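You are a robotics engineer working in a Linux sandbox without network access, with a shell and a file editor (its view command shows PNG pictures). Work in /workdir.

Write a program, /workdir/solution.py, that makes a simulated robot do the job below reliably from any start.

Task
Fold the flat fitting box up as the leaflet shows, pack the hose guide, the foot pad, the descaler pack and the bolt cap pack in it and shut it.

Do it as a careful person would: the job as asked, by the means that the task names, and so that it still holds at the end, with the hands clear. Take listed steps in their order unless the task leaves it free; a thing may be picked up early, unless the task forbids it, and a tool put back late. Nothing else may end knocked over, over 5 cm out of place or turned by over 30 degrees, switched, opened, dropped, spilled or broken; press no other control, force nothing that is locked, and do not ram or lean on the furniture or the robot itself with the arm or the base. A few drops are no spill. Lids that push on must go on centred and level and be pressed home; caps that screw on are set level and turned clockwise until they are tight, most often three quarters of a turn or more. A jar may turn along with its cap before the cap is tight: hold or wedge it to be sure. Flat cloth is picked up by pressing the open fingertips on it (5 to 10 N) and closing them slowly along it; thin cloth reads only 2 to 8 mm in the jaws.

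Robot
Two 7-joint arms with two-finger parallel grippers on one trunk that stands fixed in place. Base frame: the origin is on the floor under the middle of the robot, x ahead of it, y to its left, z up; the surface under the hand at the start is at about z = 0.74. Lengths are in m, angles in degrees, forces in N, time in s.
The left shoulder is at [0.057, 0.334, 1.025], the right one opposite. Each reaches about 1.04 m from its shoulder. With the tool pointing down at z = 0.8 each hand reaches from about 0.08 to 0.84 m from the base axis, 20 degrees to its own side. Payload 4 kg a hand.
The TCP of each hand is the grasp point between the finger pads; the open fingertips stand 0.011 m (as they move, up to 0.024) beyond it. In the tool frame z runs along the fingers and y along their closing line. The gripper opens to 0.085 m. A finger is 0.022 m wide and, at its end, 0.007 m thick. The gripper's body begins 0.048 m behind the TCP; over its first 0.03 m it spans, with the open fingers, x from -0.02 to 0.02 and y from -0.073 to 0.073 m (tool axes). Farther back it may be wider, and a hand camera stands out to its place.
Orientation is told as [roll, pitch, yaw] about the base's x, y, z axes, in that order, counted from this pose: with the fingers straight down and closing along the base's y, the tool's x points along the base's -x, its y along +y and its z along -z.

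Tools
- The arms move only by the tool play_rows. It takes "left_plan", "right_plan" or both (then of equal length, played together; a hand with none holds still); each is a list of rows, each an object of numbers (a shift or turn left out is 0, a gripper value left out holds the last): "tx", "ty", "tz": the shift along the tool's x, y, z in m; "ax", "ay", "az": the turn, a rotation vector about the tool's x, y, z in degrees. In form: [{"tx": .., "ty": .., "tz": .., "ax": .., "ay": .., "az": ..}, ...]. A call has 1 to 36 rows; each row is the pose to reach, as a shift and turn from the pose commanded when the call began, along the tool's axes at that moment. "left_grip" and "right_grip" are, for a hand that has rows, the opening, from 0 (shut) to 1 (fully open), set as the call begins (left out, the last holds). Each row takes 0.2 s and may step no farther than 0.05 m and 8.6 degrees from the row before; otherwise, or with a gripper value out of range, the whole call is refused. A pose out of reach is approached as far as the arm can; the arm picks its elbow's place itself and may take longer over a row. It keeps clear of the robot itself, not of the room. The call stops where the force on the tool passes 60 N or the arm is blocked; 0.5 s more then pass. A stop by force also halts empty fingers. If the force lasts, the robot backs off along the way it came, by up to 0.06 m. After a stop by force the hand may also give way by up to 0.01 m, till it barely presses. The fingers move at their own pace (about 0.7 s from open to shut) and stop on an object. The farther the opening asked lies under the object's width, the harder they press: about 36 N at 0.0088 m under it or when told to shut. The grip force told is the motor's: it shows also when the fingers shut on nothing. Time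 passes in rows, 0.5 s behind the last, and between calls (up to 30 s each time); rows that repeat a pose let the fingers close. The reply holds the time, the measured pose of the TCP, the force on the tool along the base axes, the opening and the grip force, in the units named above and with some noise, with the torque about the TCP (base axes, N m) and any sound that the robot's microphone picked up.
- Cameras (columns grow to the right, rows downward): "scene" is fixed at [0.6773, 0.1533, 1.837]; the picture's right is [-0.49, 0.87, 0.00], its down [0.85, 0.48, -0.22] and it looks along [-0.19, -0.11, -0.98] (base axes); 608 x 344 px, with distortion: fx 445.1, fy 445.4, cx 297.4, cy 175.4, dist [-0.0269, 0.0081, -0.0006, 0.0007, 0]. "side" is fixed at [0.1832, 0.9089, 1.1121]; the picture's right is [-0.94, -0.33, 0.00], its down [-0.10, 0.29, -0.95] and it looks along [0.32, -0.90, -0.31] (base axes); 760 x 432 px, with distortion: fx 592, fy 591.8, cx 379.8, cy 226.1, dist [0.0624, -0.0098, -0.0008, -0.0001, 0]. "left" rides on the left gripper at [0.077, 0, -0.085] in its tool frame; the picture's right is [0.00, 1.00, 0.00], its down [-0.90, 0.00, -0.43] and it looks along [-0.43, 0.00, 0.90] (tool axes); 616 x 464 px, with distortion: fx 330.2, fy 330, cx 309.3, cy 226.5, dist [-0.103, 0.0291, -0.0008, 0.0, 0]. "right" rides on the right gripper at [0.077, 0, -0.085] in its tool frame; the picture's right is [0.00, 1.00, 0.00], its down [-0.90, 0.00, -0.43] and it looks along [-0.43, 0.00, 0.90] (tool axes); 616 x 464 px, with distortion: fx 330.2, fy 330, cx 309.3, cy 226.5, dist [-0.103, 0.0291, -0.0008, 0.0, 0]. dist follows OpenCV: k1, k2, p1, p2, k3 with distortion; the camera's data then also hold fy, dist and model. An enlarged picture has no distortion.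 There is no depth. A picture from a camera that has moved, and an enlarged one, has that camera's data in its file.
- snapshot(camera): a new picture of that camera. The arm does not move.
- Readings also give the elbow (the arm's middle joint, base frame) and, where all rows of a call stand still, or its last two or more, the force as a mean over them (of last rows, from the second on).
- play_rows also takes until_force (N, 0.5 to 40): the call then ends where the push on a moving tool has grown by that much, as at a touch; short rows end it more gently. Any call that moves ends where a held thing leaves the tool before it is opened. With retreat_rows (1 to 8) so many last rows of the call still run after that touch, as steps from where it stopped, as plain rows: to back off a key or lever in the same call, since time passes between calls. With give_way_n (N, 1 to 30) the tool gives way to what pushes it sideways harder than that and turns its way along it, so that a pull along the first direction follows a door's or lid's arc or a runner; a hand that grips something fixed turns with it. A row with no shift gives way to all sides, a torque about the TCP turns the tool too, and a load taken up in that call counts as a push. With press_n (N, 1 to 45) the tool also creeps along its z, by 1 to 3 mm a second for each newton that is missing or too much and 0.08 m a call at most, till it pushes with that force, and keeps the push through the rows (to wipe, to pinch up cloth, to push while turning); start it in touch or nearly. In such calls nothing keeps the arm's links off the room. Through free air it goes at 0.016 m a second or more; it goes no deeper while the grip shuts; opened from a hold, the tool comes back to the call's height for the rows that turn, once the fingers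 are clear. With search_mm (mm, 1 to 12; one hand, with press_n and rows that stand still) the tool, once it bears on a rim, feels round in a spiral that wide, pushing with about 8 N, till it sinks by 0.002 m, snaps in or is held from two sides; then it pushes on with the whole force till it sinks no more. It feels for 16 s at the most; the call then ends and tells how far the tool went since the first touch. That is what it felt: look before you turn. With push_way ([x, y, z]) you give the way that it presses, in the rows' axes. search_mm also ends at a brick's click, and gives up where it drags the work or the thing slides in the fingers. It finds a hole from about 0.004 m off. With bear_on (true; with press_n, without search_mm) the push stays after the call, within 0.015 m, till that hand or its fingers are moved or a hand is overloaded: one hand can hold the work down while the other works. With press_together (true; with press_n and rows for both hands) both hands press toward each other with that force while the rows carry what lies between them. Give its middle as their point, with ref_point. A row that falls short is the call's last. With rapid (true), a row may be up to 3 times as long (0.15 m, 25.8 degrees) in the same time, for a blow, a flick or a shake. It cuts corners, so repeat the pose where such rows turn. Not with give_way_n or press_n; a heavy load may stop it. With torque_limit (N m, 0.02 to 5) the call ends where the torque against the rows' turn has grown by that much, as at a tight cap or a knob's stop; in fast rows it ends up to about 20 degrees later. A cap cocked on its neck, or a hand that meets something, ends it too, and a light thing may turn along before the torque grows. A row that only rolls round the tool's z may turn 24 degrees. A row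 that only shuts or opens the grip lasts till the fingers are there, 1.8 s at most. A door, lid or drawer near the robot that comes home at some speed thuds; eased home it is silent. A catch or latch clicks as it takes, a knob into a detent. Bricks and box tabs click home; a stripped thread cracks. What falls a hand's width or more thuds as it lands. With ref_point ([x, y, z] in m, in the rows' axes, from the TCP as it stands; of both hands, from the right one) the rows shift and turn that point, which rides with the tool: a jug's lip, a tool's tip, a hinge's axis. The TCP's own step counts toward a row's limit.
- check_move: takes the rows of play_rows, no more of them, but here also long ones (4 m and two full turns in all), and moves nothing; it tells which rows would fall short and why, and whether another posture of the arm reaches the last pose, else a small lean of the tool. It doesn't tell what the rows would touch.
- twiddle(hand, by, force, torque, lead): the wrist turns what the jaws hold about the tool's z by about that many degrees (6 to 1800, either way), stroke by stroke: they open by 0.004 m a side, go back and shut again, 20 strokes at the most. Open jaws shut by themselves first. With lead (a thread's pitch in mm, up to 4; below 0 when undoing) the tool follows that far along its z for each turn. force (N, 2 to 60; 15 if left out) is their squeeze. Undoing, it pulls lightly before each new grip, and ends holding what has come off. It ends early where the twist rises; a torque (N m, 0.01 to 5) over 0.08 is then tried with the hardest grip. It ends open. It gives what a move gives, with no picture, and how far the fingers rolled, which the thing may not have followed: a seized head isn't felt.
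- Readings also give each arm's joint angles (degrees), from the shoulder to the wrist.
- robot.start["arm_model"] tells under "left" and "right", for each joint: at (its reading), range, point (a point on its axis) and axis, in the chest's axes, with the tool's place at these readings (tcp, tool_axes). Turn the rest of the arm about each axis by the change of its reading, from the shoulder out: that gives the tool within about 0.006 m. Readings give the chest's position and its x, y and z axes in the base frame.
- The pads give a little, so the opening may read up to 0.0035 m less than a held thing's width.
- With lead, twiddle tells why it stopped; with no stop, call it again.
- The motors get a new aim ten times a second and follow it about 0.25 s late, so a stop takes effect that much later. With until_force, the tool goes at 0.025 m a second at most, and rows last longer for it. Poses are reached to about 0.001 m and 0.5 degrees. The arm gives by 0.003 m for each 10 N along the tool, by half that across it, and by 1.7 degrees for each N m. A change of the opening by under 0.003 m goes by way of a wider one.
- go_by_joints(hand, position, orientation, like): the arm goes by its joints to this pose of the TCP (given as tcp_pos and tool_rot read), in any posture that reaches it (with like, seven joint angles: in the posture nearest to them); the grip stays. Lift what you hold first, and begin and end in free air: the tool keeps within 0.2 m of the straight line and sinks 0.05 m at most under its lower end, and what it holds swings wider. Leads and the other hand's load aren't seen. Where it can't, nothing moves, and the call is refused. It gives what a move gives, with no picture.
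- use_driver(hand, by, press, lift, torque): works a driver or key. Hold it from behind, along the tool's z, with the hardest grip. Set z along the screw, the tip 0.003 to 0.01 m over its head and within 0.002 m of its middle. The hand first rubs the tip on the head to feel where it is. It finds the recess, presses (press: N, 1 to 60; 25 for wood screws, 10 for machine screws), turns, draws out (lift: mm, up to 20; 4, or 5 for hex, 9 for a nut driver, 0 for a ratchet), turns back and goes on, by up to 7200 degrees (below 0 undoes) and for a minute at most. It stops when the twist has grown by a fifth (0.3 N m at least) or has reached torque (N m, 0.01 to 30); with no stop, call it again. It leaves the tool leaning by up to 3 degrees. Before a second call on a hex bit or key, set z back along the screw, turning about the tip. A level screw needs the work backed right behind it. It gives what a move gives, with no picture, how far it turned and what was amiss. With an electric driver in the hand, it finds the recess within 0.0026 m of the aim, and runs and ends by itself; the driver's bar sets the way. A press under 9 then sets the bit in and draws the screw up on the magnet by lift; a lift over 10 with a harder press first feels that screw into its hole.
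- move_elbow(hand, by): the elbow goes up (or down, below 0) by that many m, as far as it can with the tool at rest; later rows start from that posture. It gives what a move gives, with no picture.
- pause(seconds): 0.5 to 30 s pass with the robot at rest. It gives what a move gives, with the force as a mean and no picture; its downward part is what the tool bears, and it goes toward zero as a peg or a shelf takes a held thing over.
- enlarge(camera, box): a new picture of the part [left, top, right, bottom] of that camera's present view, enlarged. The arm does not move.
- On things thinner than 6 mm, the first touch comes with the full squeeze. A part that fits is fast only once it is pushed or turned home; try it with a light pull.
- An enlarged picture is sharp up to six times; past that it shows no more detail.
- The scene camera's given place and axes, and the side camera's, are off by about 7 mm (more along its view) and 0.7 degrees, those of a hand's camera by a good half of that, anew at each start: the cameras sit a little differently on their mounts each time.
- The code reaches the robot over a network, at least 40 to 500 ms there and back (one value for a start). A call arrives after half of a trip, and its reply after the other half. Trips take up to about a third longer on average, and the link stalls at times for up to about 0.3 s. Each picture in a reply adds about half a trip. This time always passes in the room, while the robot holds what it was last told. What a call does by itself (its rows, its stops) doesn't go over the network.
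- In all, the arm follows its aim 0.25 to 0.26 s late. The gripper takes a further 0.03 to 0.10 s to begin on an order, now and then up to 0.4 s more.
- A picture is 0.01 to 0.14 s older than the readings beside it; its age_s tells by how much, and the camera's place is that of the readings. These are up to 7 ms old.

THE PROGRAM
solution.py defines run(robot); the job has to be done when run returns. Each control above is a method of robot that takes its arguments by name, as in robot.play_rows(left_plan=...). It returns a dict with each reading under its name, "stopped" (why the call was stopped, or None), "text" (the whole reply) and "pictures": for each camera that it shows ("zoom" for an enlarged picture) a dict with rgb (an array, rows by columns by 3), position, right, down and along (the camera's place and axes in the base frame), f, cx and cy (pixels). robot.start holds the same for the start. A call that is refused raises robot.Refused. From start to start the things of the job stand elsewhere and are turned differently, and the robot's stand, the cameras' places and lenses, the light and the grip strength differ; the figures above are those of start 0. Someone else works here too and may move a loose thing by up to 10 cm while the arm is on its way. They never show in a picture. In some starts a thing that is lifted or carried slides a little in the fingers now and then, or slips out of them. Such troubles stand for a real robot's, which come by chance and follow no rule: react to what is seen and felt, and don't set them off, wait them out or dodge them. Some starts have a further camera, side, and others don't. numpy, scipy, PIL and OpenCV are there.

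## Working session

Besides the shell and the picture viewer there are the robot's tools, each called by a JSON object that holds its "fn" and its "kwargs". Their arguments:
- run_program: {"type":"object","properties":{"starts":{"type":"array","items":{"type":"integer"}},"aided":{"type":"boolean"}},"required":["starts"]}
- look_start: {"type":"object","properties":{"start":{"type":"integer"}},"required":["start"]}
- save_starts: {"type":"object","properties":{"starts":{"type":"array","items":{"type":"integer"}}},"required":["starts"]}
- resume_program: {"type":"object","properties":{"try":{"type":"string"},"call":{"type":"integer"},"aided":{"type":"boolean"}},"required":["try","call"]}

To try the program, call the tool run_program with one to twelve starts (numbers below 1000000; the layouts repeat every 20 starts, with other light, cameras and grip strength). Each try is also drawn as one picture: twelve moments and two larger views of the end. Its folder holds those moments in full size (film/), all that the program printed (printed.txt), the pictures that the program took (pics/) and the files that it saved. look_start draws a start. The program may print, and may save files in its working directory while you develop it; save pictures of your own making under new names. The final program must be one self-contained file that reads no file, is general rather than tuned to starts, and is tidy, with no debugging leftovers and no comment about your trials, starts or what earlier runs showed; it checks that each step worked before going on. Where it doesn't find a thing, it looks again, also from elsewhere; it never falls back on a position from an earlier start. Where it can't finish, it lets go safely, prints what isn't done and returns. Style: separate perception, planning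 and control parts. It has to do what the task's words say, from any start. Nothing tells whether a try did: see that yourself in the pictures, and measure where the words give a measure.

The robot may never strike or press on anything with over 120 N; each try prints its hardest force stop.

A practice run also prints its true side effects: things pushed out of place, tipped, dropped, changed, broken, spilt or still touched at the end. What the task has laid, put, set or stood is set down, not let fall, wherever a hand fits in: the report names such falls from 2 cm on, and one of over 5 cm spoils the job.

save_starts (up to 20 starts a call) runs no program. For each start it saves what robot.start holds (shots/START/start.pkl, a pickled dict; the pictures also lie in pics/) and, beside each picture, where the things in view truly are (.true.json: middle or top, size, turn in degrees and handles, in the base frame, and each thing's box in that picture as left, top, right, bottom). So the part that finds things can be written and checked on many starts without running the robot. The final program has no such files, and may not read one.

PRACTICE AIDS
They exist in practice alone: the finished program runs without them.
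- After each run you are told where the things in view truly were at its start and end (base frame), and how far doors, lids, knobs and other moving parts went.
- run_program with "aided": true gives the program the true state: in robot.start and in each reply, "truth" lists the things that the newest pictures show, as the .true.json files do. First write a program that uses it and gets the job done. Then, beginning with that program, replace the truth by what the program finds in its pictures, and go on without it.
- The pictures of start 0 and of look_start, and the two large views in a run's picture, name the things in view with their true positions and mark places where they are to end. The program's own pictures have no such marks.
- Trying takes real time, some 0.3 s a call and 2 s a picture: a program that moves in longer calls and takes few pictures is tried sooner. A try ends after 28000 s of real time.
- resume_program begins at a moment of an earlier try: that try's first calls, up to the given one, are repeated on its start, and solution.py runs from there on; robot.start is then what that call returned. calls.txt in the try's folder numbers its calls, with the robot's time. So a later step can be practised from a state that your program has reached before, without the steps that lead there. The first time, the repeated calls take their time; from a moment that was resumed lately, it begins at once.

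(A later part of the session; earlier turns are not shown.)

{"fn": "run_program", "kwargs": {"starts": [165,166,168,170,172,173], "aided": true}}

```text
start 165: the program ran to its end; ended at 670 s after 419 calls; force stops 0; side effects: none; picture: runs/071_start165/film.png
truly, at the start (base frame, m): flat fitting box middle [0.511, 0.103, 0.75], turned 174.0 degrees; hose guide middle [0.508, 0.345, 0.757], turned -85.0 degrees; flat fitting box inside top [0.51, 0.101, 0.752], turned 174.0 degrees; foot pad middle [0.415, 0.414, 0.757], turned -35.0 degrees; descaler pack middle [0.502, -0.377, 0.757], turned 120.0 degrees; bolt cap pack middle [0.614, -0.33, 0.757], turned 35.0 degrees; flat fitting box lid flap middle [0.477, -0.205, 0.75], turned to 0.0 degrees (shut 90.0, open 0.0); flat fitting box lid middle [0.488, -0.107, 0.75], turned to 0.0 degrees (shut 90.0, open 0.0); flat fitting box left lid wing middle [0.592, -0.122, 0.75], turned to 0.0 degrees (shut 90.0, open 0.0); flat fitting box right lid wing middle [0.383, -0.099, 0.75], turned to 0.0 degrees (shut 90.0, open 0.0); flat fitting box inner wall middle [0.529, 0.269, 0.75], turned to -0.0 degrees (shut 90.0, open 0.0); flat fitting box wall top middle [0.526, 0.24, 0.75], turned to -0.0 degrees (shut 90.0, open 0.0); flat fitting box right front ear middle [0.407, 0.222, 0.75], turned to -0.0 degrees (shut 90.0, open 0.0); flat fitting box front wall middle [0.522, 0.21, 0.75], turned to -0.0 degrees (shut 90.0, open 0.0); flat fitting box back wall middle [0.499, -0.005, 0.75], turned to -0.0 degrees (shut 90.0, open 0.0); flat fitting box left back ear middle [0.614, -0.017, 0.75], turned to 0.0 degrees (shut 90.0, open 0.0)
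truly, at the end (base frame, m): flat fitting box middle [0.507, 0.111, 0.75], turned 174.0 degrees; hose guide middle [0.539, 0.14, 0.76], turned -7.0 degrees; flat fitting box inside top [0.506, 0.109, 0.752], turned 174.0 degrees; foot pad middle [0.535, 0.078, 0.76], turned -51.0 degrees; descaler pack middle [0.467, 0.084, 0.76], turned 84.0 degrees; bolt cap pack middle [0.471, 0.147, 0.76], turned 84.0 degrees; flat fitting box wall top middle [0.515, 0.189, 0.803], turned to 93.1 degrees (shut 90.0, open 0.0); flat fitting box back wall middle [0.497, 0.028, 0.777], turned to 87.6 degrees (shut 90.0, open 0.0); flat fitting box front wall middle [0.516, 0.192, 0.777], turned to 89.5 degrees (shut 90.0, open 0.0); flat fitting box lid flap middle [0.514, 0.18, 0.782], turned to 87.4 degrees (shut 90.0, open 0.0); flat fitting box inner wall middle [0.515, 0.185, 0.777], turned to 86.1 degrees (shut 90.0, open 0.0); flat fitting box left back ear middle [0.557, 0.026, 0.777], turned to 89.5 degrees (shut 90.0, open 0.0); flat fitting box right back ear middle [0.438, 0.039, 0.777], turned to 89.5 degrees (shut 90.0, open 0.0); flat fitting box left front ear middle [0.575, 0.182, 0.777], turned to 89.6 degrees (shut 90.0, open 0.0); flat fitting box right front ear middle [0.456, 0.195, 0.777], turned to 89.6 degrees (shut 90.0, open 0.0); flat fitting box lid middle [0.506, 0.104, 0.804], turned to 92.3 degrees (shut 90.0, open 0.0)
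truly, parts that move: flat fitting box lid flap turns from 90 (shut) to 0 (open) degrees: 0 at the start, 0 to 105.1 on the way, 87.4 at the end; flat fitting box lid turns from 90 (shut) to 0 (open) degrees: 0 at the start, -0.3 to 92.3 on the way, 92.3 at the end; flat fitting box left lid wing turns from 90 (shut) to 0 (open) degrees: 0 at the start, 0 to 153 on the way, 88 at the end; flat fitting box right lid wing turns from 90 (shut) to 0 (open) degrees: 0 at the start, 0 to 153.7 on the way, 88 at the end; flat fitting box inner wall turns from 90 (shut) to 0 (open) degrees: -0 at the start, -0 to 129.9 on the way, 86.1 at the end; flat fitting box wall top turns from 90 (shut) to 0 (open) degrees: -0 at the start, -0 to 94.5 on the way, 93.1 at the end; flat fitting box right front ear turns from 90 (shut) to 0 (open) degrees: -0 at the start, -76.6 to 148.8 on the way, 89.6 at the end; flat fitting box front wall turns from 90 (shut) to 0 (open) degrees: -0 at the start, -0 to 90.5 on the way, 89.5 at the end
DONE

start 166: the program ran to its end; ended at 692 s after 433 calls; force stops 0; side effects: none; picture: runs/071_start166/film.png
truly, at the start (base frame, m): flat fitting box middle [0.45, 0.16, 0.75], turned -177.0 degrees; hose guide middle [0.291, 0.37, 0.757], turned 173.0 degrees; flat fitting box inside top [0.45, 0.159, 0.752], turned -177.0 degrees; foot pad middle [0.314, 0.452, 0.757], turned 122.0 degrees; descaler pack middle [0.479, -0.313, 0.757], turned -32.0 degrees; bolt cap pack middle [0.384, -0.223, 0.757], turned 147.0 degrees; flat fitting box right lid wing middle [0.356, -0.06, 0.75], turned to 0.0 degrees (shut 90.0, open 0.0); flat fitting box right back ear middle [0.34, 0.047, 0.75], turned to 0.0 degrees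 (shut 90.0, open 0.0); flat fitting box lid middle [0.461, -0.051, 0.75], turned to 0.0 degrees (shut 90.0, open 0.0); flat fitting box back wall middle [0.455, 0.052, 0.75], turned to -0.0 degrees (shut 90.0, open 0.0); flat fitting box lid flap middle [0.466, -0.149, 0.75], turned to 0.0 degrees (shut 90.0, open 0.0); flat fitting box inner wall middle [0.441, 0.328, 0.75], turned to -0.0 degrees (shut 90.0, open 0.0); flat fitting box wall top middle [0.442, 0.298, 0.75], turned to -0.0 degrees (shut 90.0, open 0.0); flat fitting box front wall middle [0.444, 0.268, 0.75], turned to -0.0 degrees (shut 90.0, open 0.0); flat fitting box right side middle [0.334, 0.154, 0.75], turned to -0.0 degrees (shut 90.0, open 0.0); flat fitting box left lid wing middle [0.566, -0.048, 0.75], turned to 0.0 degrees (shut 90.0, open 0.0)
truly, at the end (base frame, m): flat fitting box middle [0.451, 0.163, 0.75], turned -176.0 degrees; hose guide middle [0.477, 0.196, 0.76], turned -175.0 degrees; flat fitting box inside top [0.451, 0.162, 0.752], turned -176.0 degrees; foot pad middle [0.484, 0.133, 0.76], turned 104.0 degrees; descaler pack middle [0.413, 0.13, 0.76], turned -85.0 degrees; bolt cap pack middle [0.408, 0.194, 0.76], turned 95.0 degrees; flat fitting box wall top middle [0.445, 0.242, 0.803], turned to 93.3 degrees (shut 90.0, open 0.0); flat fitting box back wall middle [0.457, 0.081, 0.777], turned to 87.5 degrees (shut 90.0, open 0.0); flat fitting box front wall middle [0.444, 0.245, 0.777], turned to 89.5 degrees (shut 90.0, open 0.0); flat fitting box lid flap middle [0.445, 0.233, 0.785], turned to 88.4 degrees (shut 90.0, open 0.0); flat fitting box inner wall middle [0.445, 0.238, 0.777], turned to 85.9 degrees (shut 90.0, open 0.0); flat fitting box left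 front ear middle [0.504, 0.246, 0.777], turned to 89.6 degrees (shut 90.0, open 0.0); flat fitting box left back ear middle [0.516, 0.09, 0.777], turned to 89.5 degrees (shut 90.0, open 0.0); flat fitting box right back ear middle [0.397, 0.081, 0.777], turned to 89.5 degrees (shut 90.0, open 0.0); flat fitting box right front ear middle [0.385, 0.237, 0.777], turned to 89.6 degrees (shut 90.0, open 0.0); flat fitting box lid middle [0.451, 0.156, 0.805], turned to 91.1 degrees (shut 90.0, open 0.0)
truly, parts that move: flat fitting box right lid wing turns from 90 (shut) to 0 (open) degrees: 0 at the start, 0 to 152.9 on the way, 88 at the end; flat fitting box right back ear turns from 90 (shut) to 0 (open) degrees: 0 at the start, -75.2 to 161.9 on the way, 89.5 at the end; flat fitting box lid turns from 90 (shut) to 0 (open) degrees: 0 at the start, -0.5 to 91.1 on the way, 91.1 at the end; flat fitting box back wall turns from 90 (shut) to 0 (open) degrees: -0 at the start, -0.2 to 90.6 on the way, 87.5 at the end; flat fitting box lid flap turns from 90 (shut) to 0 (open) degrees: 0 at the start, 0 to 105.3 on the way, 88.4 at the end; flat fitting box inner wall turns from 90 (shut) to 0 (open) degrees: -0 at the start, -0 to 128.3 on the way, 85.9 at the end; flat fitting box wall top turns from 90 (shut) to 0 (open) degrees: -0 at the start, -0 to 94.7 on the way, 93.3 at the end; flat fitting box front wall turns from 90 (shut) to 0 (open) degrees: -0 at the start, -0.1 to 90.5 on the way, 89.5 at the end
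Trouble in "pack the hose guide": the fingers missed the hose guide
DONE

start 168: the program ran to its end; ended at 778 s after 428 calls; force stops 0; side effects: none; picture: runs/071_start168/film.png
truly, at the start (base frame, m): flat fitting box middle [0.489, -0.052, 0.75], turned -177.0 degrees; hose guide middle [0.595, 0.26, 0.757], turned 126.0 degrees; flat fitting box inside top [0.489, -0.054, 0.752], turned -177.0 degrees; foot pad middle [0.329, 0.188, 0.757], turned -58.0 degrees; descaler pack middle [0.662, -0.463, 0.757], turned -21.0 degrees; bolt cap pack middle [0.459, -0.496, 0.757], turned -37.0 degrees; flat fitting box inner wall middle [0.48, 0.115, 0.75], turned to -0.0 degrees (shut 90.0, open 0.0); flat fitting box wall top middle [0.482, 0.086, 0.75], turned to -0.0 degrees (shut 90.0, open 0.0); flat fitting box front wall middle [0.483, 0.056, 0.75], turned to -0.0 degrees (shut 90.0, open 0.0); flat fitting box left front ear middle [0.599, 0.061, 0.75], turned to -0.0 degrees (shut 90.0, open 0.0); flat fitting box right front ear middle [0.368, 0.049, 0.75], turned to -0.0 degrees (shut 90.0, open 0.0); flat fitting box left side middle [0.604, -0.046, 0.75], turned to -0.0 degrees (shut 90.0, open 0.0); flat fitting box lid flap middle [0.505, -0.362, 0.75], turned to 0.0 degrees (shut 90.0, open 0.0); flat fitting box lid middle [0.5, -0.263, 0.75], turned to 0.0 degrees (shut 90.0, open 0.0); flat fitting box right side middle [0.373, -0.058, 0.75], turned to -0.0 degrees (shut 90.0, open 0.0); flat fitting box right lid wing middle [0.395, -0.272, 0.75], turned to 0.0 degrees (shut 90.0, open 0.0)
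truly, at the end (base frame, m): flat fitting box middle [0.487, -0.052, 0.75], turned -175.0 degrees; hose guide middle [0.515, -0.018, 0.76], turned -175.0 degrees; flat fitting box inside top [0.487, -0.054, 0.752], turned -175.0 degrees; foot pad middle [0.52, -0.078, 0.76], turned -73.0 degrees; descaler pack middle [0.454, -0.088, 0.76], turned -86.0 degrees; bolt cap pack middle [0.446, -0.023, 0.76], turned -86.0 degrees; flat fitting box wall top middle [0.481, 0.026, 0.803], turned to 93.8 degrees (shut 90.0, open 0.0); flat fitting box front wall middle [0.481, 0.03, 0.777], turned to 89.5 degrees (shut 90.0, open 0.0); flat fitting box back wall middle [0.494, -0.134, 0.777], turned to 87.6 degrees (shut 90.0, open 0.0); flat fitting box lid flap middle [0.481, 0.018, 0.783], turned to 87.8 degrees (shut 90.0, open 0.0); flat fitting box inner wall middle [0.481, 0.022, 0.777], turned to 85.4 degrees (shut 90.0, open 0.0); flat fitting box left front ear middle [0.54, 0.031, 0.777], turned to 89.6 degrees (shut 90.0, open 0.0); flat fitting box right front ear middle [0.421, 0.021, 0.777], turned to 89.6 degrees (shut 90.0, open 0.0); flat fitting box right back ear middle [0.434, -0.135, 0.777], turned to 89.5 degrees (shut 90.0, open 0.0); flat fitting box left back ear middle [0.553, -0.126, 0.777], turned to 89.5 degrees (shut 90.0, open 0.0); flat fitting box lid middle [0.488, -0.059, 0.804], turned to 91.9 degrees (shut 90.0, open 0.0)
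truly, parts that move: flat fitting box inner wall turns from 90 (shut) to 0 (open) degrees: -0 at the start, -0 to 129.5 on the way, 85.4 at the end; flat fitting box wall top turns from 90 (shut) to 0 (open) degrees: -0 at the start, -0 to 94.7 on the way, 93.8 at the end; flat fitting box front wall turns from 90 (shut) to 0 (open) degrees: -0 at the start, -0.2 to 90.6 on the way, 89.5 at the end; flat fitting box left front ear turns from 90 (shut) to 0 (open) degrees: -0 at the start, -78.4 to 149.7 on the way, 89.6 at the end; flat fitting box right front ear turns from 90 (shut) to 0 (open) degrees: -0 at the start, -75.4 to 148.8 on the way, 89.6 at the end; flat fitting box left side turns from 90 (shut) to 0 (open) degrees: -0 at the start, -0 to 161 on the way, 89.8 at the end; flat fitting box lid flap turns from 90 (shut) to 0 (open) degrees: 0 at the start, 0 to 104.2 on the way, 87.8 at the end; flat fitting box lid turns from 90 (shut) to 0 (open) degrees: 0 at the start, -0.9 to 91.9 on the way, 91.9 at the end
DONE

start 170: the program ran to its end; ended at 673 s after 473 calls; force stops 0; side effects: none; picture: runs/071_start170/film.png
truly, at the start (base frame, m): flat fitting box middle [0.455, 0.208, 0.75], turned 177.0 degrees; hose guide middle [0.589, 0.427, 0.757], turned 3.0 degrees; flat fitting box inside top [0.455, 0.207, 0.752], turned 177.0 degrees; foot pad middle [0.471, 0.473, 0.757], turned 38.0 degrees; descaler pack middle [0.453, -0.174, 0.757], turned -6.0 degrees; bolt cap pack middle [0.584, -0.191, 0.757], turned 86.0 degrees; flat fitting box right lid wing middle [0.339, -0.001, 0.75], turned to 0.0 degrees (shut 90.0, open 0.0); flat fitting box lid middle [0.444, -0.003, 0.75], turned to 0.0 degrees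 (shut 90.0, open 0.0); flat fitting box inner wall middle [0.463, 0.376, 0.75], turned to -0.0 degrees (shut 90.0, open 0.0); flat fitting box lid flap middle [0.439, -0.101, 0.75], turned to 0.0 degrees (shut 90.0, open 0.0); flat fitting box wall top middle [0.462, 0.346, 0.75], turned to -0.0 degrees (shut 90.0, open 0.0); flat fitting box right back ear middle [0.334, 0.107, 0.75], turned to 0.0 degrees (shut 90.0, open 0.0); flat fitting box back wall middle [0.449, 0.1, 0.75], turned to -0.0 degrees (shut 90.0, open 0.0); flat fitting box front wall middle [0.46, 0.317, 0.75], turned to -0.0 degrees (shut 90.0, open 0.0); flat fitting box left front ear middle [0.575, 0.31, 0.75], turned to -0.0 degrees (shut 90.0, open 0.0); flat fitting box left lid wing middle [0.549, -0.011, 0.75], turned to 0.0 degrees (shut 90.0, open 0.0)
truly, at the end (base frame, m): flat fitting box middle [0.454, 0.214, 0.75], turned 179.0 degrees; hose guide middle [0.486, 0.243, 0.76], turned 0.0 degrees; flat fitting box inside top [0.454, 0.213, 0.752], turned 179.0 degrees; foot pad middle [0.486, 0.181, 0.76], turned 9.0 degrees; descaler pack middle [0.418, 0.184, 0.76], turned 87.0 degrees; bolt cap pack middle [0.417, 0.248, 0.76], turned 89.0 degrees; flat fitting box wall top middle [0.455, 0.293, 0.803], turned to 92.7 degrees (shut 90.0, open 0.0); flat fitting box front wall middle [0.455, 0.296, 0.777], turned to 89.5 degrees (shut 90.0, open 0.0); flat fitting box back wall middle [0.452, 0.132, 0.777], turned to 87.6 degrees (shut 90.0, open 0.0); flat fitting box inner wall middle [0.455, 0.289, 0.777], turned to 86.6 degrees (shut 90.0, open 0.0); flat fitting box lid flap middle [0.455, 0.284, 0.78], turned to 86.7 degrees (shut 90.0, open 0.0); flat fitting box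 left front ear middle [0.515, 0.291, 0.777], turned to 89.6 degrees (shut 90.0, open 0.0); flat fitting box left back ear middle [0.512, 0.135, 0.777], turned to 89.5 degrees (shut 90.0, open 0.0); flat fitting box right front ear middle [0.396, 0.294, 0.777], turned to 89.6 degrees (shut 90.0, open 0.0); flat fitting box right back ear middle [0.392, 0.137, 0.777], turned to 89.5 degrees (shut 90.0, open 0.0); flat fitting box lid middle [0.454, 0.207, 0.803], turned to 92.9 degrees (shut 90.0, open 0.0)
truly, parts that move: flat fitting box right lid wing turns from 90 (shut) to 0 (open) degrees: 0 at the start, 0 to 154.3 on the way, 88 at the end; flat fitting box lid turns from 90 (shut) to 0 (open) degrees: 0 at the start, -0.7 to 92.9 on the way, 92.9 at the end; flat fitting box inner wall turns from 90 (shut) to 0 (open) degrees: -0 at the start, -0 to 127.8 on the way, 86.6 at the end; flat fitting box lid flap turns from 90 (shut) to 0 (open) degrees: 0 at the start, 0 to 105 on the way, 86.7 at the end; flat fitting box wall top turns from 90 (shut) to 0 (open) degrees: -0 at the start, -0 to 94.2 on the way, 92.7 at the end; flat fitting box right back ear turns from 90 (shut) to 0 (open) degrees: 0 at the start, -76.9 to 161.6 on the way, 89.5 at the end; flat fitting box back wall turns from 90 (shut) to 0 (open) degrees: -0 at the start, -0.2 to 90.5 on the way, 87.6 at the end; flat fitting box front wall turns from 90 (shut) to 0 (open) degrees: -0 at the start, -0 to 90.5 on the way, 89.5 at the end
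Trouble in "pack the hose guide": the fingers missed the hose guide
Trouble in "pack the foot pad": a move was stopped: stopped in row 13 (left hand): the held thing left the tool; the commanded pose is now the measured one
Trouble in "pack the bolt cap pack": a move was stopped: stopped in row 28 (right hand): the held thing left the tool; the commanded pose is now the measured one
DONE

start 172: the program ran to its end; ended at 721 s after 418 calls; force stops 0; side effects: none; picture: runs/071_start172/film.png
truly, at the start (base frame, m): flat fitting box middle [0.568, 0.07, 0.75], turned 176.0 degrees; hose guide middle [0.629, 0.332, 0.757], turned -116.0 degrees; flat fitting box inside top [0.568, 0.069, 0.752], turned 176.0 degrees; foot pad middle [0.501, 0.357, 0.757], turned 107.0 degrees; descaler pack middle [0.61, -0.317, 0.757], turned -27.0 degrees; bolt cap pack middle [0.456, -0.353, 0.757], turned 51.0 degrees; flat fitting box lid flap middle [0.545, -0.238, 0.75], turned to 0.0 degrees (shut 90.0, open 0.0); flat fitting box lid middle [0.552, -0.14, 0.75], turned to 0.0 degrees (shut 90.0, open 0.0); flat fitting box right lid wing middle [0.447, -0.136, 0.75], turned to 0.0 degrees (shut 90.0, open 0.0); flat fitting box right front ear middle [0.461, 0.186, 0.75], turned to -0.0 degrees (shut 90.0, open 0.0); flat fitting box front wall middle [0.576, 0.178, 0.75], turned to -0.0 degrees (shut 90.0, open 0.0); flat fitting box wall top middle [0.578, 0.208, 0.75], turned to -0.0 degrees (shut 90.0, open 0.0); flat fitting box inner wall middle [0.58, 0.238, 0.75], turned to -0.0 degrees (shut 90.0, open 0.0); flat fitting box left lid wing middle [0.656, -0.151, 0.75], turned to 0.0 degrees (shut 90.0, open 0.0); flat fitting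 box right side middle [0.453, 0.079, 0.75], turned to -0.0 degrees (shut 90.0, open 0.0); flat fitting box back wall middle [0.56, -0.038, 0.75], turned to -0.0 degrees (shut 90.0, open 0.0)
truly, at the end (base frame, m): flat fitting box middle [0.568, 0.074, 0.75], turned 177.0 degrees; hose guide middle [0.599, 0.103, 0.76], turned 177.0 degrees; flat fitting box inside top [0.568, 0.073, 0.752], turned 177.0 degrees; foot pad middle [0.6, 0.042, 0.76], turned 92.0 degrees; descaler pack middle [0.531, 0.041, 0.76], turned -93.0 degrees; bolt cap pack middle [0.53, 0.111, 0.76], turned 87.0 degrees; flat fitting box wall top middle [0.572, 0.153, 0.803], turned to 91.4 degrees (shut 90.0, open 0.0); flat fitting box back wall middle [0.564, -0.008, 0.777], turned to 87.6 degrees (shut 90.0, open 0.0); flat fitting box front wall middle [0.572, 0.156, 0.777], turned to 89.5 degrees (shut 90.0, open 0.0); flat fitting box lid flap middle [0.572, 0.144, 0.782], turned to 87.5 degrees (shut 90.0, open 0.0); flat fitting box inner wall middle [0.572, 0.149, 0.777], turned to 87.9 degrees (shut 90.0, open 0.0); flat fitting box left back ear middle [0.624, -0.007, 0.777], turned to 89.5 degrees (shut 90.0, open 0.0); flat fitting box right front ear middle [0.512, 0.156, 0.777], turned to 89.6 degrees (shut 90.0, open 0.0); flat fitting box left front ear middle [0.632, 0.149, 0.777], turned to 89.6 degrees (shut 90.0, open 0.0); flat fitting box right back ear middle [0.504, -0.001, 0.777], turned to 89.5 degrees (shut 90.0, open 0.0); flat fitting box lid middle [0.568, 0.067, 0.804], turned to 92.2 degrees (shut 90.0, open 0.0)
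truly, parts that move: flat fitting box lid flap turns from 90 (shut) to 0 (open) degrees: 0 at the start, 0 to 105.2 on the way, 87.5 at the end; flat fitting box lid turns from 90 (shut) to 0 (open) degrees: 0 at the start, -0.6 to 92.2 on the way, 92.2 at the end; flat fitting box right lid wing turns from 90 (shut) to 0 (open) degrees: 0 at the start, 0 to 154.3 on the way, 88.2 at the end; flat fitting box right front ear turns from 90 (shut) to 0 (open) degrees: -0 at the start, -76.3 to 149.8 on the way, 89.6 at the end; flat fitting box front wall turns from 90 (shut) to 0 (open) degrees: -0 at the start, -0.2 to 90.5 on the way, 89.5 at the end; flat fitting box wall top turns from 90 (shut) to 0 (open) degrees: -0 at the start, -0 to 92.9 on the way, 91.4 at the end; flat fitting box inner wall turns from 90 (shut) to 0 (open) degrees: -0 at the start, -0 to 132.5 on the way, 87.9 at the end; flat fitting box left lid wing turns from 90 (shut) to 0 (open) degrees: 0 at the start, 0 to 156.1 on the way, 88.5 at the end
DONE

start 173: the program ran to its end; ended at 604 s after 418 calls; force stops 0; side effects: none; picture: runs/071_start173/film.png
truly, at the start (base frame, m): flat fitting box middle [0.441, 0.045, 0.75], turned 179.0 degrees; hose guide middle [0.555, 0.382, 0.757], turned -38.0 degrees; flat fitting box inside top [0.441, 0.043, 0.752], turned 179.0 degrees; foot pad middle [0.373, 0.391, 0.757], turned -17.0 degrees; descaler pack middle [0.31, -0.349, 0.757], turned -88.0 degrees; bolt cap pack middle [0.345, -0.449, 0.757], turned -94.0 degrees; flat fitting box lid flap middle [0.438, -0.265, 0.75], turned to 0.0 degrees (shut 90.0, open 0.0); flat fitting box left lid wing middle [0.544, -0.171, 0.75], turned to 0.0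 degrees (shut 90.0, open 0.0); flat fitting box lid middle [0.439, -0.166, 0.75], turned to 0.0 degrees (shut 90.0, open 0.0); flat fitting box front wall middle [0.442, 0.153, 0.75], turned to -0.0 degrees (shut 90.0, open 0.0); flat fitting box wall top middle [0.442, 0.183, 0.75], turned to -0.0 degrees (shut 90.0, open 0.0); flat fitting box inner wall middle [0.443, 0.213, 0.75], turned to -0.0 degrees (shut 90.0, open 0.0); flat fitting box right front ear middle [0.327, 0.154, 0.75], turned to -0.0 degrees (shut 90.0, open 0.0); flat fitting box left front ear middle [0.558, 0.151, 0.75], turned to -0.0 degrees (shut 90.0, open 0.0); flat fitting box back wall middle [0.44, -0.063, 0.75], turned to -0.0 degrees (shut 90.0, open 0.0); flat fitting box right lid wing middle [0.334, -0.169, 0.75], turned to 0.0 degrees (shut 90.0, open 0.0)
truly, at the end (base frame, m): flat fitting box middle [0.443, 0.051, 0.75], turned -178.0 degrees; hose guide middle [0.473, 0.085, 0.76], turned 3.0 degrees; flat fitting box inside top [0.443, 0.05, 0.752], turned -178.0 degrees; foot pad middle [0.475, 0.024, 0.76], turned -33.0 degrees; descaler pack middle [0.407, 0.019, 0.76], turned -88.0 degrees; bolt cap pack middle [0.403, 0.083, 0.76], turned -88.0 degrees; flat fitting box wall top middle [0.44, 0.13, 0.803], turned to 93.3 degrees (shut 90.0, open 0.0); flat fitting box front wall middle [0.44, 0.133, 0.777], turned to 89.5 degrees (shut 90.0, open 0.0); flat fitting box back wall middle [0.446, -0.031, 0.777], turned to 87.6 degrees (shut 90.0, open 0.0); flat fitting box lid flap middle [0.44, 0.122, 0.782], turned to 87.4 degrees (shut 90.0, open 0.0); flat fitting box inner wall middle [0.44, 0.126, 0.777], turned to 85.9 degrees (shut 90.0, open 0.0); flat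 fitting box right front ear middle [0.38, 0.128, 0.777], turned to 89.6 degrees (shut 90.0, open 0.0); flat fitting box left front ear middle [0.5, 0.132, 0.777], turned to 89.6 degrees (shut 90.0, open 0.0); flat fitting box left back ear middle [0.505, -0.025, 0.777], turned to 89.5 degrees (shut 90.0, open 0.0); flat fitting box right back ear middle [0.386, -0.029, 0.777], turned to 89.5 degrees (shut 90.0, open 0.0); flat fitting box lid middle [0.443, 0.044, 0.804], turned to 92.3 degrees (shut 90.0, open 0.0)
truly, parts that move: flat fitting box lid flap turns from 90 (shut) to 0 (open) degrees: 0 at the start, 0 to 104 on the way, 87.4 at the end; flat fitting box left lid wing turns from 90 (shut) to 0 (open) degrees: 0 at the start, 0 to 157.2 on the way, 88.7 at the end; flat fitting box lid turns from 90 (shut) to 0 (open) degrees: 0 at the start, -0.8 to 92.3 on the way, 92.3 at the end; flat fitting box front wall turns from 90 (shut) to 0 (open) degrees: -0 at the start, -0 to 90.5 on the way, 89.5 at the end; flat fitting box wall top turns from 90 (shut) to 0 (open) degrees: -0 at the start, -0 to 94.6 on the way, 93.3 at the end; flat fitting box inner wall turns from 90 (shut) to 0 (open) degrees: -0 at the start, -0 to 132 on the way, 85.9 at the end; flat fitting box right front ear turns from 90 (shut) to 0 (open) degrees: -0 at the start, -75.9 to 149.8 on the way, 89.6 at the end; flat fitting box left front ear turns from 90 (shut) to 0 (open) degrees: -0 at the start, -78.9 to 150.5 on the way, 89.6 at the end
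DONE
```

```bash
cd /workdir; for d in runs/071*; do echo "## $d $(grep -oE '^[0-9]+ [0-9]+s' $d/log.txt | tail -1)"; grep -E "PRINT|LOST|NONE|REFUSED|Error" $d/log.txt | cut -c1-200; grep pinch_front $d/log.txt | sed -E 's/.*F(\[[^]]*\]) (w[0-9]+).*/\1\2/' | tr '\n' ' '; echo; done
```

```text
## runs/071_start165 416 669s
PRINT DONE
[0.1 0. 0.2]w44 [0.4 0.8 3.1]w44 [-0.4 2.1 5.6]w39 [-1. -0.3 2.5]w37 [-0.4 -0.2 3.3]w36 [-0. -1.5 3.1]w29 [-2.4 -3. 7.3]w24 [-2. -3.4 7.3]w16 [1. -2.5 0.3]w9 
## runs/071_start166 430 690s
PRINT Trouble in "pack the hose guide": the fingers missed the hose guide
PRINT DONE
[-0.1 0.2 0. ]w44 [0.3 2.1 3.6]w45 [0.7 0.8 3.4]w37 [-0.2 -0.5 3.1]w29 [-1.3 -0.4 10.3]w22 [-1.4 -1.8 8.6]w14 [-0.9 1.6 0. ]w9 
## runs/071_start168 425 776s
PRINT DONE
[0.1 -0.1 -0.1]w44 [-0.8 3.8 3.6]w45 [0.1 3.1 6.1]w37 [-0. -0.4 2.6]w36 [0.7 -0.6 5.7]w29 [-1.9 -1.2 3.2]w29 [-3.7 -2. 8.2]w24 [-2.9 -3.5 8.3]w15 [-1.5 -2.2 1.6]w9 
## runs/071_start170 470 673s
PRINT Trouble in "pack the hose guide": the fingers missed the hose guide
PRINT Trouble in "pack the foot pad": a move was stopped: stopped in row 13 (left hand): the held thing left the tool; the commanded pose is now the measured one
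PRINT Trouble in "pack the bolt cap pack": a move was stopped: stopped in row 28 (right hand): the held thing left the tool; the commanded pose is now the measured one
PRINT DONE
[-0. 0.3 -0.3]w44 [-0. 1.7 3.4]w44 [0.9 0.1 3. ]w37 [0. -1.9 2.8]w30 [-0.4 -3.8 7.1]w23 [-0.2 -4.4 5.2]w15 [2.9 -2.1 0.2]w9 
## runs/071_start172 415 719s
PRINT DONE
[-0.1 -0.1 0.2]w44 [-0.3 1.6 2.9]w45 [-0.2 0.2 3.3]w36 [0.8 0.4 3.9]w29 [-2.3 1.3 2.7]w30 [-3.8 1.6 8. ]w22 [-2.7 -1.4 8. ]w18 [-0.1 -1.9 2.6]w13 
## runs/071_start173 415 603s
PRINT DONE
[-0.1 -0.1 0.1]w44 [0.2 2.4 2.8]w44 [-0. 2.8 5.2]w37 [1.1 0.1 2.2]w36 [0.3 -1.8 3. ]w30 [-1.8 -2. 7.6]w23 [-1. -5.7 5.7]w18 [1.6 -5.4 0.2]w13 
```

```bash
cd /workdir; ./lg3.sh 071_start166 12 12 190 | head -50; echo; ./lg3.sh 071_start170 12 15 190 | head -130; cat src/b_things.py | sed -n '/PART_HEIGHT/,$p'
```

```text
=== step 12 pack the hose guide after call 310
311 502s hover_over:1611 | l [-145.1 220.2 128.2] F[-0.2 0.5 0.1] w85
  PART 34 hose guide [-149. 216. 0.] 172 | true [-147. 217. -0.] 173.0 tilt 0
314 505s pack:1666 | l [-145.6 220.7 65.3] F[0.2 0.8 -0.2] w85
315 506s pack:1667 | l [-147.6 219.7 21.5] F[-0.8 0.1 -0.8] w85
316 508s pack:1668 | l [-147.3 220.9 2.6] F[-0. -0.1 0. ] w85
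317 510s pack:1670 | l [-145.2 220.4 4.1] F[1.2 -0.5 2.4] w51
PRINT Trouble in "pack the hose guide": the fingers missed the hose guide
318 511s withdraw:1358 | l [-145.6 220.9 4.1] F[0.3 -0. -0.3] w50
319 513s withdraw:1359 | l [-146.4 221.3 4. ] F[-0.1 0.1 -0.1] w85
320 515s withdraw:1363 | l [-145.1 220.7 4. ] F[-0. 0.4 0.2] w85
321 517s withdraw:1365 | l [-141.1 221.7 143.2] F[0.1 0. 0.8] w85
322 522s view_from:1277 | l [0.3 111.6 240.7] F[0.3 -0.5 -0.3] w85 | r [-0. -269.2 238.8] F[-0.4 0.1 -0. ] w60
     MOVED hose guide [0.291, 0.37, 0.757] [0.338, 0.322, 0.757] 173.0 173.0
  LOOK 35 look_afresh:1286 [450.9 164.7 749.5] 4.2 ag 0.99 | err [-0.1 2.7 0.5] 0.2 tilt 0 lid=-0
326 525s hover_over:1611 | l [-146. 219.2 127.6] F[-0.3 0.5 -0.7] w85
  PART 36 hose guide [-103. 165. 0.] 172 | true [-101. 165. -0.] 173.0 tilt 0
329 529s hover_over:1611 | l [-101.2 170.6 127.4] F[0.4 -0.7 0.1] w85
  PART 37 hose guide [-103. 165. 0.] 172 | true [-101. 165. -0.] 173.0 tilt 0
332 533s pack:1666 | l [-100.1 170.4 64.4] F[0.5 -0. -0.4] w85
333 535s pack:1667 | l [-100.6 170.4 21.1] F[-0.3 0.2 0.8] w85
334 536s pack:1668 | l [-101.5 171.3 3.4] F[0.2 0.8 -0.9] w85
335 538s pack:1670 | l [-100.6 170.7 3.6] F[-0.1 -0.2 0.4] w62
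336 540s carry_in:1689 | l [-101.8 171. 41.8] F[0.6 0.7 0.7] w62
337 544s carry_in:1691 | l [27.7 38.4 41.1] F[0.2 -0.1 -0.7] w62
     MOVED hose guide [0.338, 0.322, 0.757] [0.476, 0.199, 0.795] 173.0 -175.0
  LOOK 38 carry_in:1692 [449.6 164.6 749.5] 4.4 ag 0.97 | err [-1.4 2.6 0.5] 0.4 tilt 0 
341 546s carry_in:1694 | l [27.3 35. 29. ] F[0. -0.8 -0.3] w62
342 548s carry_in:1695 | l [26.8 34.5 6.8] F[-0.8 -0.2 1.2] w62
343 550s pack:1679 | l [26.8 34.5 6.8] F[0.1 0.1 0.3] w69
344 552s pack:1681 | l [26.9 34.6 131.7] F[-0. -0.2 0.3] w69
     MOVED hose guide [0.476, 0.199, 0.795] [0.475, 0.196, 0.76] -175.0 -174.0
  PART 39 hose guide [26. 28. 3.] 184 | true [28. 29. 3.] -174.0 tilt 0
=== step 13 pack the foot pad after call 346

=== step 12 pack the hose guide after call 311
312 452s hover_over:1611 | l [125.6 210.3 128.1] F[-0. 0.2 -0.4] w85
  PART 34 hose guide [125. 216. 0.] 4 | true [125. 217. -0.] 3.0 tilt 0
315 455s pack:1666 | l [124.7 210.1 66.6] F[-1. 0.2 0.3] w85
316 456s pack:1667 | l [124.8 210.6 22.1] F[0.4 -0.8 0.1] w85
317 458s pack:1668 | l [128.6 211. 7.7] F[0. -0.1 6. ] w86
318 460s pack:1670 | l [126.5 210.3 3.5] F[0.1 0. 1.9] w50
PRINT Trouble in "pack the hose guide": the fingers missed the hose guide
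319 461s withdraw:1358 | l [126.7 210.3 2.5] F[-0.6 -0.6 0. ] w50
320 462s withdraw:1359 | l [126.1 211.2 2.4] F[0.1 0.2 0.2] w86
321 464s withdraw:1363 | l [126.7 211.9 2.5] F[0. -0.2 0.1] w86
322 466s withdraw:1365 | l [123.9 209.7 142.7] F[-0. -0.2 0.6] w86
323 471s view_from:1277 | l [2.2 110.9 238.9] F[-0.1 0.1 0. ] w86 | r [0.3 -270.1 239.3] F[-0.1 -0. 0.3] w60
     MOVED hose guide [0.589, 0.427, 0.757] [0.667, 0.474, 0.757] 3.0 55.0
  LOOK 35 look_afresh:1286 [455.5 215.3 749.5] -1.8 ag 1.00 | err [0.5 0.3 0.5] 0.2 tilt 0 
327 474s hover_over:1611 | l [126.3 208.8 128.7] F[0.8 0. -0.4] w86
  PART 36 hose guide [202. 264. 0.] 56 | true [203. 265. -0.] 55.0 tilt 0
330 478s hover_over:1611 | l [205.9 262.1 129.6] F[0.4 0.4 -0. ] w86
  PART 37 hose guide [203. 264. 0.] 56 | true [203. 265. -0.] 55.0 tilt 0
333 481s pack:1666 | l [208.6 263. 66.5] F[0.1 0.2 0. ] w86
334 482s pack:1667 | l [208.1 261.9 22. ] F[0.2 -0.3 0. ] w86
335 484s pack:1668 | l [206.6 262. 3.8] F[-0.3 0.2 0.6] w86
336 486s pack:1670 | l [206.6 261.9 3.9] F[0.1 -0.1 0.2] w62
337 487s carry_in:1689 | l [206.8 262. 43. ] F[-0.9 0.5 -0.3] w62
338 491s carry_in:1691 | l [27.8 26.5 42.7] F[0.5 -0. -1. ] w62
     MOVED hose guide [0.667, 0.474, 0.757] [0.484, 0.246, 0.796] 55.0 -3.0
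  LOOK 38 carry_in:1692 [456.7 215.2 749.5] -2.0 ag 1.00 | err [1.7 0.2 0.5] 0.0 tilt 0 
342 493s carry_in:1694 | l [27.2 24.6 27.6] F[-0.5 0.8 -0.4] w62
343 495s carry_in:1695 | l [27.2 23.3 8.6] F[-0.1 0.3 0. ] w62
344 497s pack:1679 | l [27.1 23.4 8.5] F[0.1 -0.1 -0. ] w69
345 499s pack:1681 | l [26.6 23.4 132.5] F[-0.4 -0.3 0.5] w69
     MOVED hose guide [0.484, 0.246, 0.796] [0.485, 0.243, 0.76] -3.0 -2.0
  PART 39 hose guide [28. 28. 3.] 356 | true [27. 29. 3.] -2.0 tilt 0
=== step 13 pack the foot pad after call 347
348 502s hover_over:1611 | l [4.8 253. 127.5] F[-0.2 0.6 -0. ] w71
  PART 40 foot pad [7. 253. 0.] 0 | true [5. 258. -0.] 38.0 tilt 0
351 503s pack:1666 | l [4.6 254. 65. ] F[-0.3 -0. -0.9] w71
352 505s pack:1667 | l [5.5 254.3 20.8] F[-0.2 0.5 -1. ] w71
353 506s pack:1668 | l [6.4 253.4 3.4] F[-0.3 0.2 -0.3] w71
354 508s pack:1670 | l [6.6 253.4 3.7] F[0.1 0. 0.7] w47
355 509s carry_in:1689 | l [7.5 252.5 43.6] F[-0.2 -0.1 -0.9] w47
     >> stopped in row 13 (left hand): the held thing left the tool; the commanded pose is now the measured one
356 512s carry_in:1691 | l [32.5 39.9 99.6] F[-1. -1.7 0.8] w36 SHORT 94 0
PRINT Trouble in "pack the foot pad": a move was stopped: stopped in row 13 (left hand): the held thing left the tool; the commanded pose is now the measured one
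357 513s withdraw:1363 | l [32.8 40.9 99.4] F[-0.1 0. 0.3] w36
358 515s withdraw:1365 | l [31.6 41.5 190.2] F[-0.3 0.1 0.8] w36
359 517s view_from:1277 | l [-0.2 111.3 240. ] F[0.2 0.3 0.2] w36 | r [-0.3 -270. 239.6] F[0.1 -0.1 0. ] w60
     MOVED foot pad [0.471, 0.473, 0.757] [0.494, 0.356, 0.757] 38.0 25.0
  LOOK 41 look_afresh:1286 [456.8 214.7 749.5] -1.6 ag 1.00 | err [0.8 0.7 0.5] 0.4 tilt 0 
363 519s hover_over:1611 | l [32.9 40.2 132.2] F[0.4 -0.2 -0.3] w71
  PART 42 foot pad [37. 129. 3.] 0 | true [33. 142. -0.] 25.0 tilt 0
366 521s hover_over:1611 | l [36.5 129.5 127.8] F[0.3 0.5 0. ] w71
  PART 43 foot pad [35. 140. 0.] 0 | true [33. 142. -0.] 25.0 tilt 0
369 523s pack:1666 | l [34. 139.6 65.6] F[0.4 0.5 0.4] w71
370 524s pack:1667 | l [34.5 140.4 20.9] F[-0.2 -0. 0.3] w71
371 525s pack:1668 | l [34. 139.8 3.7] F[0.1 -0.1 0.1] w71
372 527s pack:1670 | l [34.4 140.8 3.8] F[-0.4 0.1 0.4] w48
373 528s carry_in:1689 | l [33.9 139.9 42.6] F[-0.1 -0.7 -0.3] w48
374 532s carry_in:1691 | l [31.9 -33.5 41.3] F[0.1 0. -1. ] w48
     MOVED foot pad [0.494, 0.356, 0.757] [0.488, 0.182, 0.795] 25.0 9.0
  LOOK 44 carry_in:1692 [457.8 213.8 749.5] -1.8 ag 1.00 | err [1.8 -0.2 0.5] 0.2 tilt 0 
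378 534s carry_in:1694 | l [32.2 -33.7 27.6] F[-0.2 -0.1 -0.4] w48
379 536s carry_in:1695 | l [33.1 -33.8 6.7] F[-0.8 -0.7 1.2] w48
380 537s pack:1679 | l [33.1 -33.8 6.7] F[0. 0. -0.1] w55
381 539s pack:1681 | l [33.5 -32.7 132.8] F[-0.2 0.3 0.5] w55
     MOVED foot pad [0.488, 0.182, 0.795] [0.492, 0.18, 0.76] 9.0 9.0
  PART 45 foot pad [38. -36. 3.] 0 | true [35. -33. 3.] 9.0 tilt 0
=== step 14 pack the descaler pack after call 383
384 541s hover_over:1610 | l [-1.5 217. 169.3] F[-0.4 -0.4 -0.9] w55
385 546s hover_over:1611 | r [6.9 -388.7 128.1] F[0.3 -0.4 -0.6] w66
  PART 46 descaler pack [9. -387. 0.] 176 | true [8. -388. -0.] -6.0 tilt 0
388 548s pack:1666 | r [8.9 -387.8 65.5] F[0.4 0.3 0.2] w66
389 549s pack:1667 | r [8.1 -387.8 20.9] F[0.6 0.5 -0.4] w66
390 550s pack:1668 | r [7.6 -388.2 3. ] F[1. -0.5 1.4] w66
391 552s pack:1670 | r [8. -387.6 3. ] F[-0.1 0.1 0.1] w43
392 553s carry_in:1689 | r [8. -388.6 41.8] F[-0.1 -0.3 -0.1] w43
393 561s carry_in:1691 | r [-149.2 -42.4 97.3] F[-0.1 -0.1 -1.6] w43
394 564s carry_in:1691 | r [-39.4 -33.2 41. ] F[0.2 0.4 -1. ] w43
     MOVED descaler pack [0.453, -0.174, 0.757] [0.417, 0.181, 0.795] -6.0 86.0
  LOOK 47 carry_in:1692 [461.8 213.6 749.5] -1.3 ag 1.00 | err [1.8 -0.4 0.5] -0.3 tilt 0 
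398 566s carry_in:1694 | r [-37.4 -31. 28.4] F[0.3 -0.3 -0.8] w43
399 568s carry_in:1695 | r [-37.9 -30.5 6.2] F[-0.2 -1.1 2. ] w42
400 570s pack:1679 | r [-37.7 -30.6 5.1] F[0.7 -0.2 0.5] w49
401 572s pack:1681 | r [-35.6 -33.1 131.6] F[-0.3 -0.2 0.3] w49
     MOVED descaler pack [0.417, 0.181, 0.795] [0.42, 0.183, 0.76] 86.0 87.0
  PART 48 descaler pack [-40. -31. 3.] 88 | true [-41. -31. 3.] 87.0 tilt 0
=== step 15 pack the bolt cap pack after call 403
404 575s hover_over:1611 | r [132.6 -402.1 128.6] F[-0. 0.1 -0.6] w62
  PART 49 bolt cap pack [131. -402. 0.] 88 | true [131. -402. -0.] 86.0 tilt 0
407 578s pack:1666 | r [131. -400.6 67.1] F[-0.2 0.4 -0.1] w62
408 579s pack:1667 | r [129.4 -401.2 20.8] F[-0. 0.3 -0.1] w62
409 580s pack:1668 | r [128.5 -401.6 2.3] F[-0.5 0.2 0.2] w62
410 582s pack:1670 | r [128.7 -401.3 2.7] F[0.3 0. 0.3] w38
411 583s carry_in:1689 | r [131.8 -401.2 42.2] F[1.2 0. -1.2] w37
     >> stopped in row 28 (right hand): the held thing left the tool; the commanded pose is now the measured one
412 589s carry_in:1691 | r [-134.8 -33.1 99.3] F[0.1 -0.2 0.1] w26 SHORT 120 67
PRINT Trouble in "pack the bolt cap pack": a move was stopped: stopped in row 28 (right hand): the held thing left the tool; the commanded pose is now the measured one
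413 590s withdraw:1363 | r [-135.2 -33.3 99.1] F[-0.1 -0.1 -0. ] w26
414 592s withdraw:1365 | r [-137.5 -33. 190.5] F[-0.4 -0.2 0.6] w26
415 595s view_from:1276 | r [1. -270. 239.4] F[-0. 0.5 0.1] w26
416 597s view_from:1277 | l [-1.3 106. 239.1] F[-0.2 -0.3 0.3] w55 | r [1.2 -270.3 239.4] F[-0.2 -0. -0.2] w26
     MOVED bolt cap pack [0.584, -0.191, 0.757] [0.313, 0.116, 0.757] 86.0 164.0
  LOOK 50 look_afresh:1286 [457.1 214.1 749.5] -1.5 ag 1.00 | err [0.1 0.1 0.5] 0.5 tilt 0 
420 600s hover_over:1610 | l [1.5 220.6 170.3] F[-1. -1.1 -0.8] w55
421 604s hover_over:1611 | r [-129. -34. 127.1] F[-0.1 0.5 -0.8] w52
  PART 51 bolt cap pack [-141. -103. 0.] 164 | true [-141. -102. -0.] 164.0 tilt 0
424 607s hover_over:1611 | r [-139.1 -103.8 129.6] F[-0.3 0.2 -0.3] w62
  PART 52 bolt cap pack [-141. -103. 0.] 164 | true [-141. -102. -0.] 164.0 tilt 0
427 609s pack:1666 | r [-139.7 -101.9 64.3] F[-0.8 -0.2 1. ] w62
428 611s pack:1667 | r [-140.2 -100.9 20.8] F[0.3 0.7 0.1] w62
429 612s pack:1668 | r [-142. -103.2 3.3] F[0.5 0.2 0.3] w62
430 614s pack:1670 | r [-141.9 -103.3 3.5] F[-0.1 -0. 0.4] w38
431 615s carry_in:1689 | r [-140.7 -104.5 41.7] F[0.4 0.3 -1.2] w38
432 619s carry_in:1691 | r [-41.6 33.9 40.7] F[0.2 0. -0.7] w38
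     MOVED bolt cap pack [0.313, 0.116, 0.757] [0.416, 0.249, 0.795] 164.0 89.0
  LOOK 53 carry_in:1692 [458.7 214.5 749.5] -1.4 ag 0.99 | err [1.7 0.5 0.5] 0.6 tilt 0 
436 621s carry_in:1694 | r [-37.6 34.8 29.4] F[-0.1 -0.1 -0.1] w38
437 623s carry_in:1695 | r [-39.8 32.9 6.7] F[-0.2 -0. 1.2] w38
438 625s pack:1679 | r [-39.7 32.9 6.8] F[0.6 0. 0.1] w45
439 627s pack:1681 | r [-39.3 35.1 132.9] F[-0. -0.2 0.8] w45
     MOVED bolt cap pack [0.417, 0.249, 0.795] [0.417, 0.248, 0.76] 89.0 90.0
  PART 54 bolt cap pack [-42. 32. 3.] 88 | true [-43. 32. 3.] 90.0 tilt 0
=== step 16 shut the lid after call 441
PART_HEIGHT = 17.0

# A part is gripped at `grip`, across its `width`, along the direction `across` of its own frame.
# It looks the same when turned by `period`, and can be pressed on at `top`.
Part = namedtuple('Part', 'colour outline period grip across width slot top', defaults=[vec(0, 0, 0)])
Spot = namedtuple('Spot', 'centre yaw')


def _arc(radius, first, last, count, centre_y=0.0):
    return [(radius * cos(a), centre_y + radius * sin(a)) for a in np.linspace(first, last, count)]


def _oblong(long, wide):
    return np.array([(long, -wide), (long, wide), (-long, wide), (-long, -wide)]) / 2


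def _horseshoe():
    foot = [(-31, -20.5), (-32.6, -20.5), (-32.6, -25.5), (-19.2, -25.5), (-19.2, -20.5), (-20.6, -20.5)]
    return np.array(_arc(31, 0, 180, 10, -5.5) + foot + _arc(20.6, 180, 0, 10, -5.5)
                    + [(-x, y) for x, y in reversed(foot)])


PARTS = {
    'hose guide': Part('grey', _horseshoe(), 360, vec(0, -5.5, 0), 0, 62, (27, 30), vec(0, 20, 0)),
    'foot pad': Part('black', np.array(_arc(23.5, 0, 345, 24)), 1, vec(0, 0, 0), None, 47, (32, -34)),
    'descaler pack': Part('green', _oblong(66, 42), 180, vec(0, 0, 0), 90, 42, (-37, -32)),
    'bolt cap pack': Part('blue', _oblong(52, 38), 180, vec(0, 0, 0), 90, 38, (-39, 34)),
}


def placed(part, spot):
    """Points along the top edge of a part that lies at a spot."""
    return spot.centre + rim_of(part.outline, 4)[0] @ turn(Z * spot.yaw).T + Z * PART_HEIGHT
```

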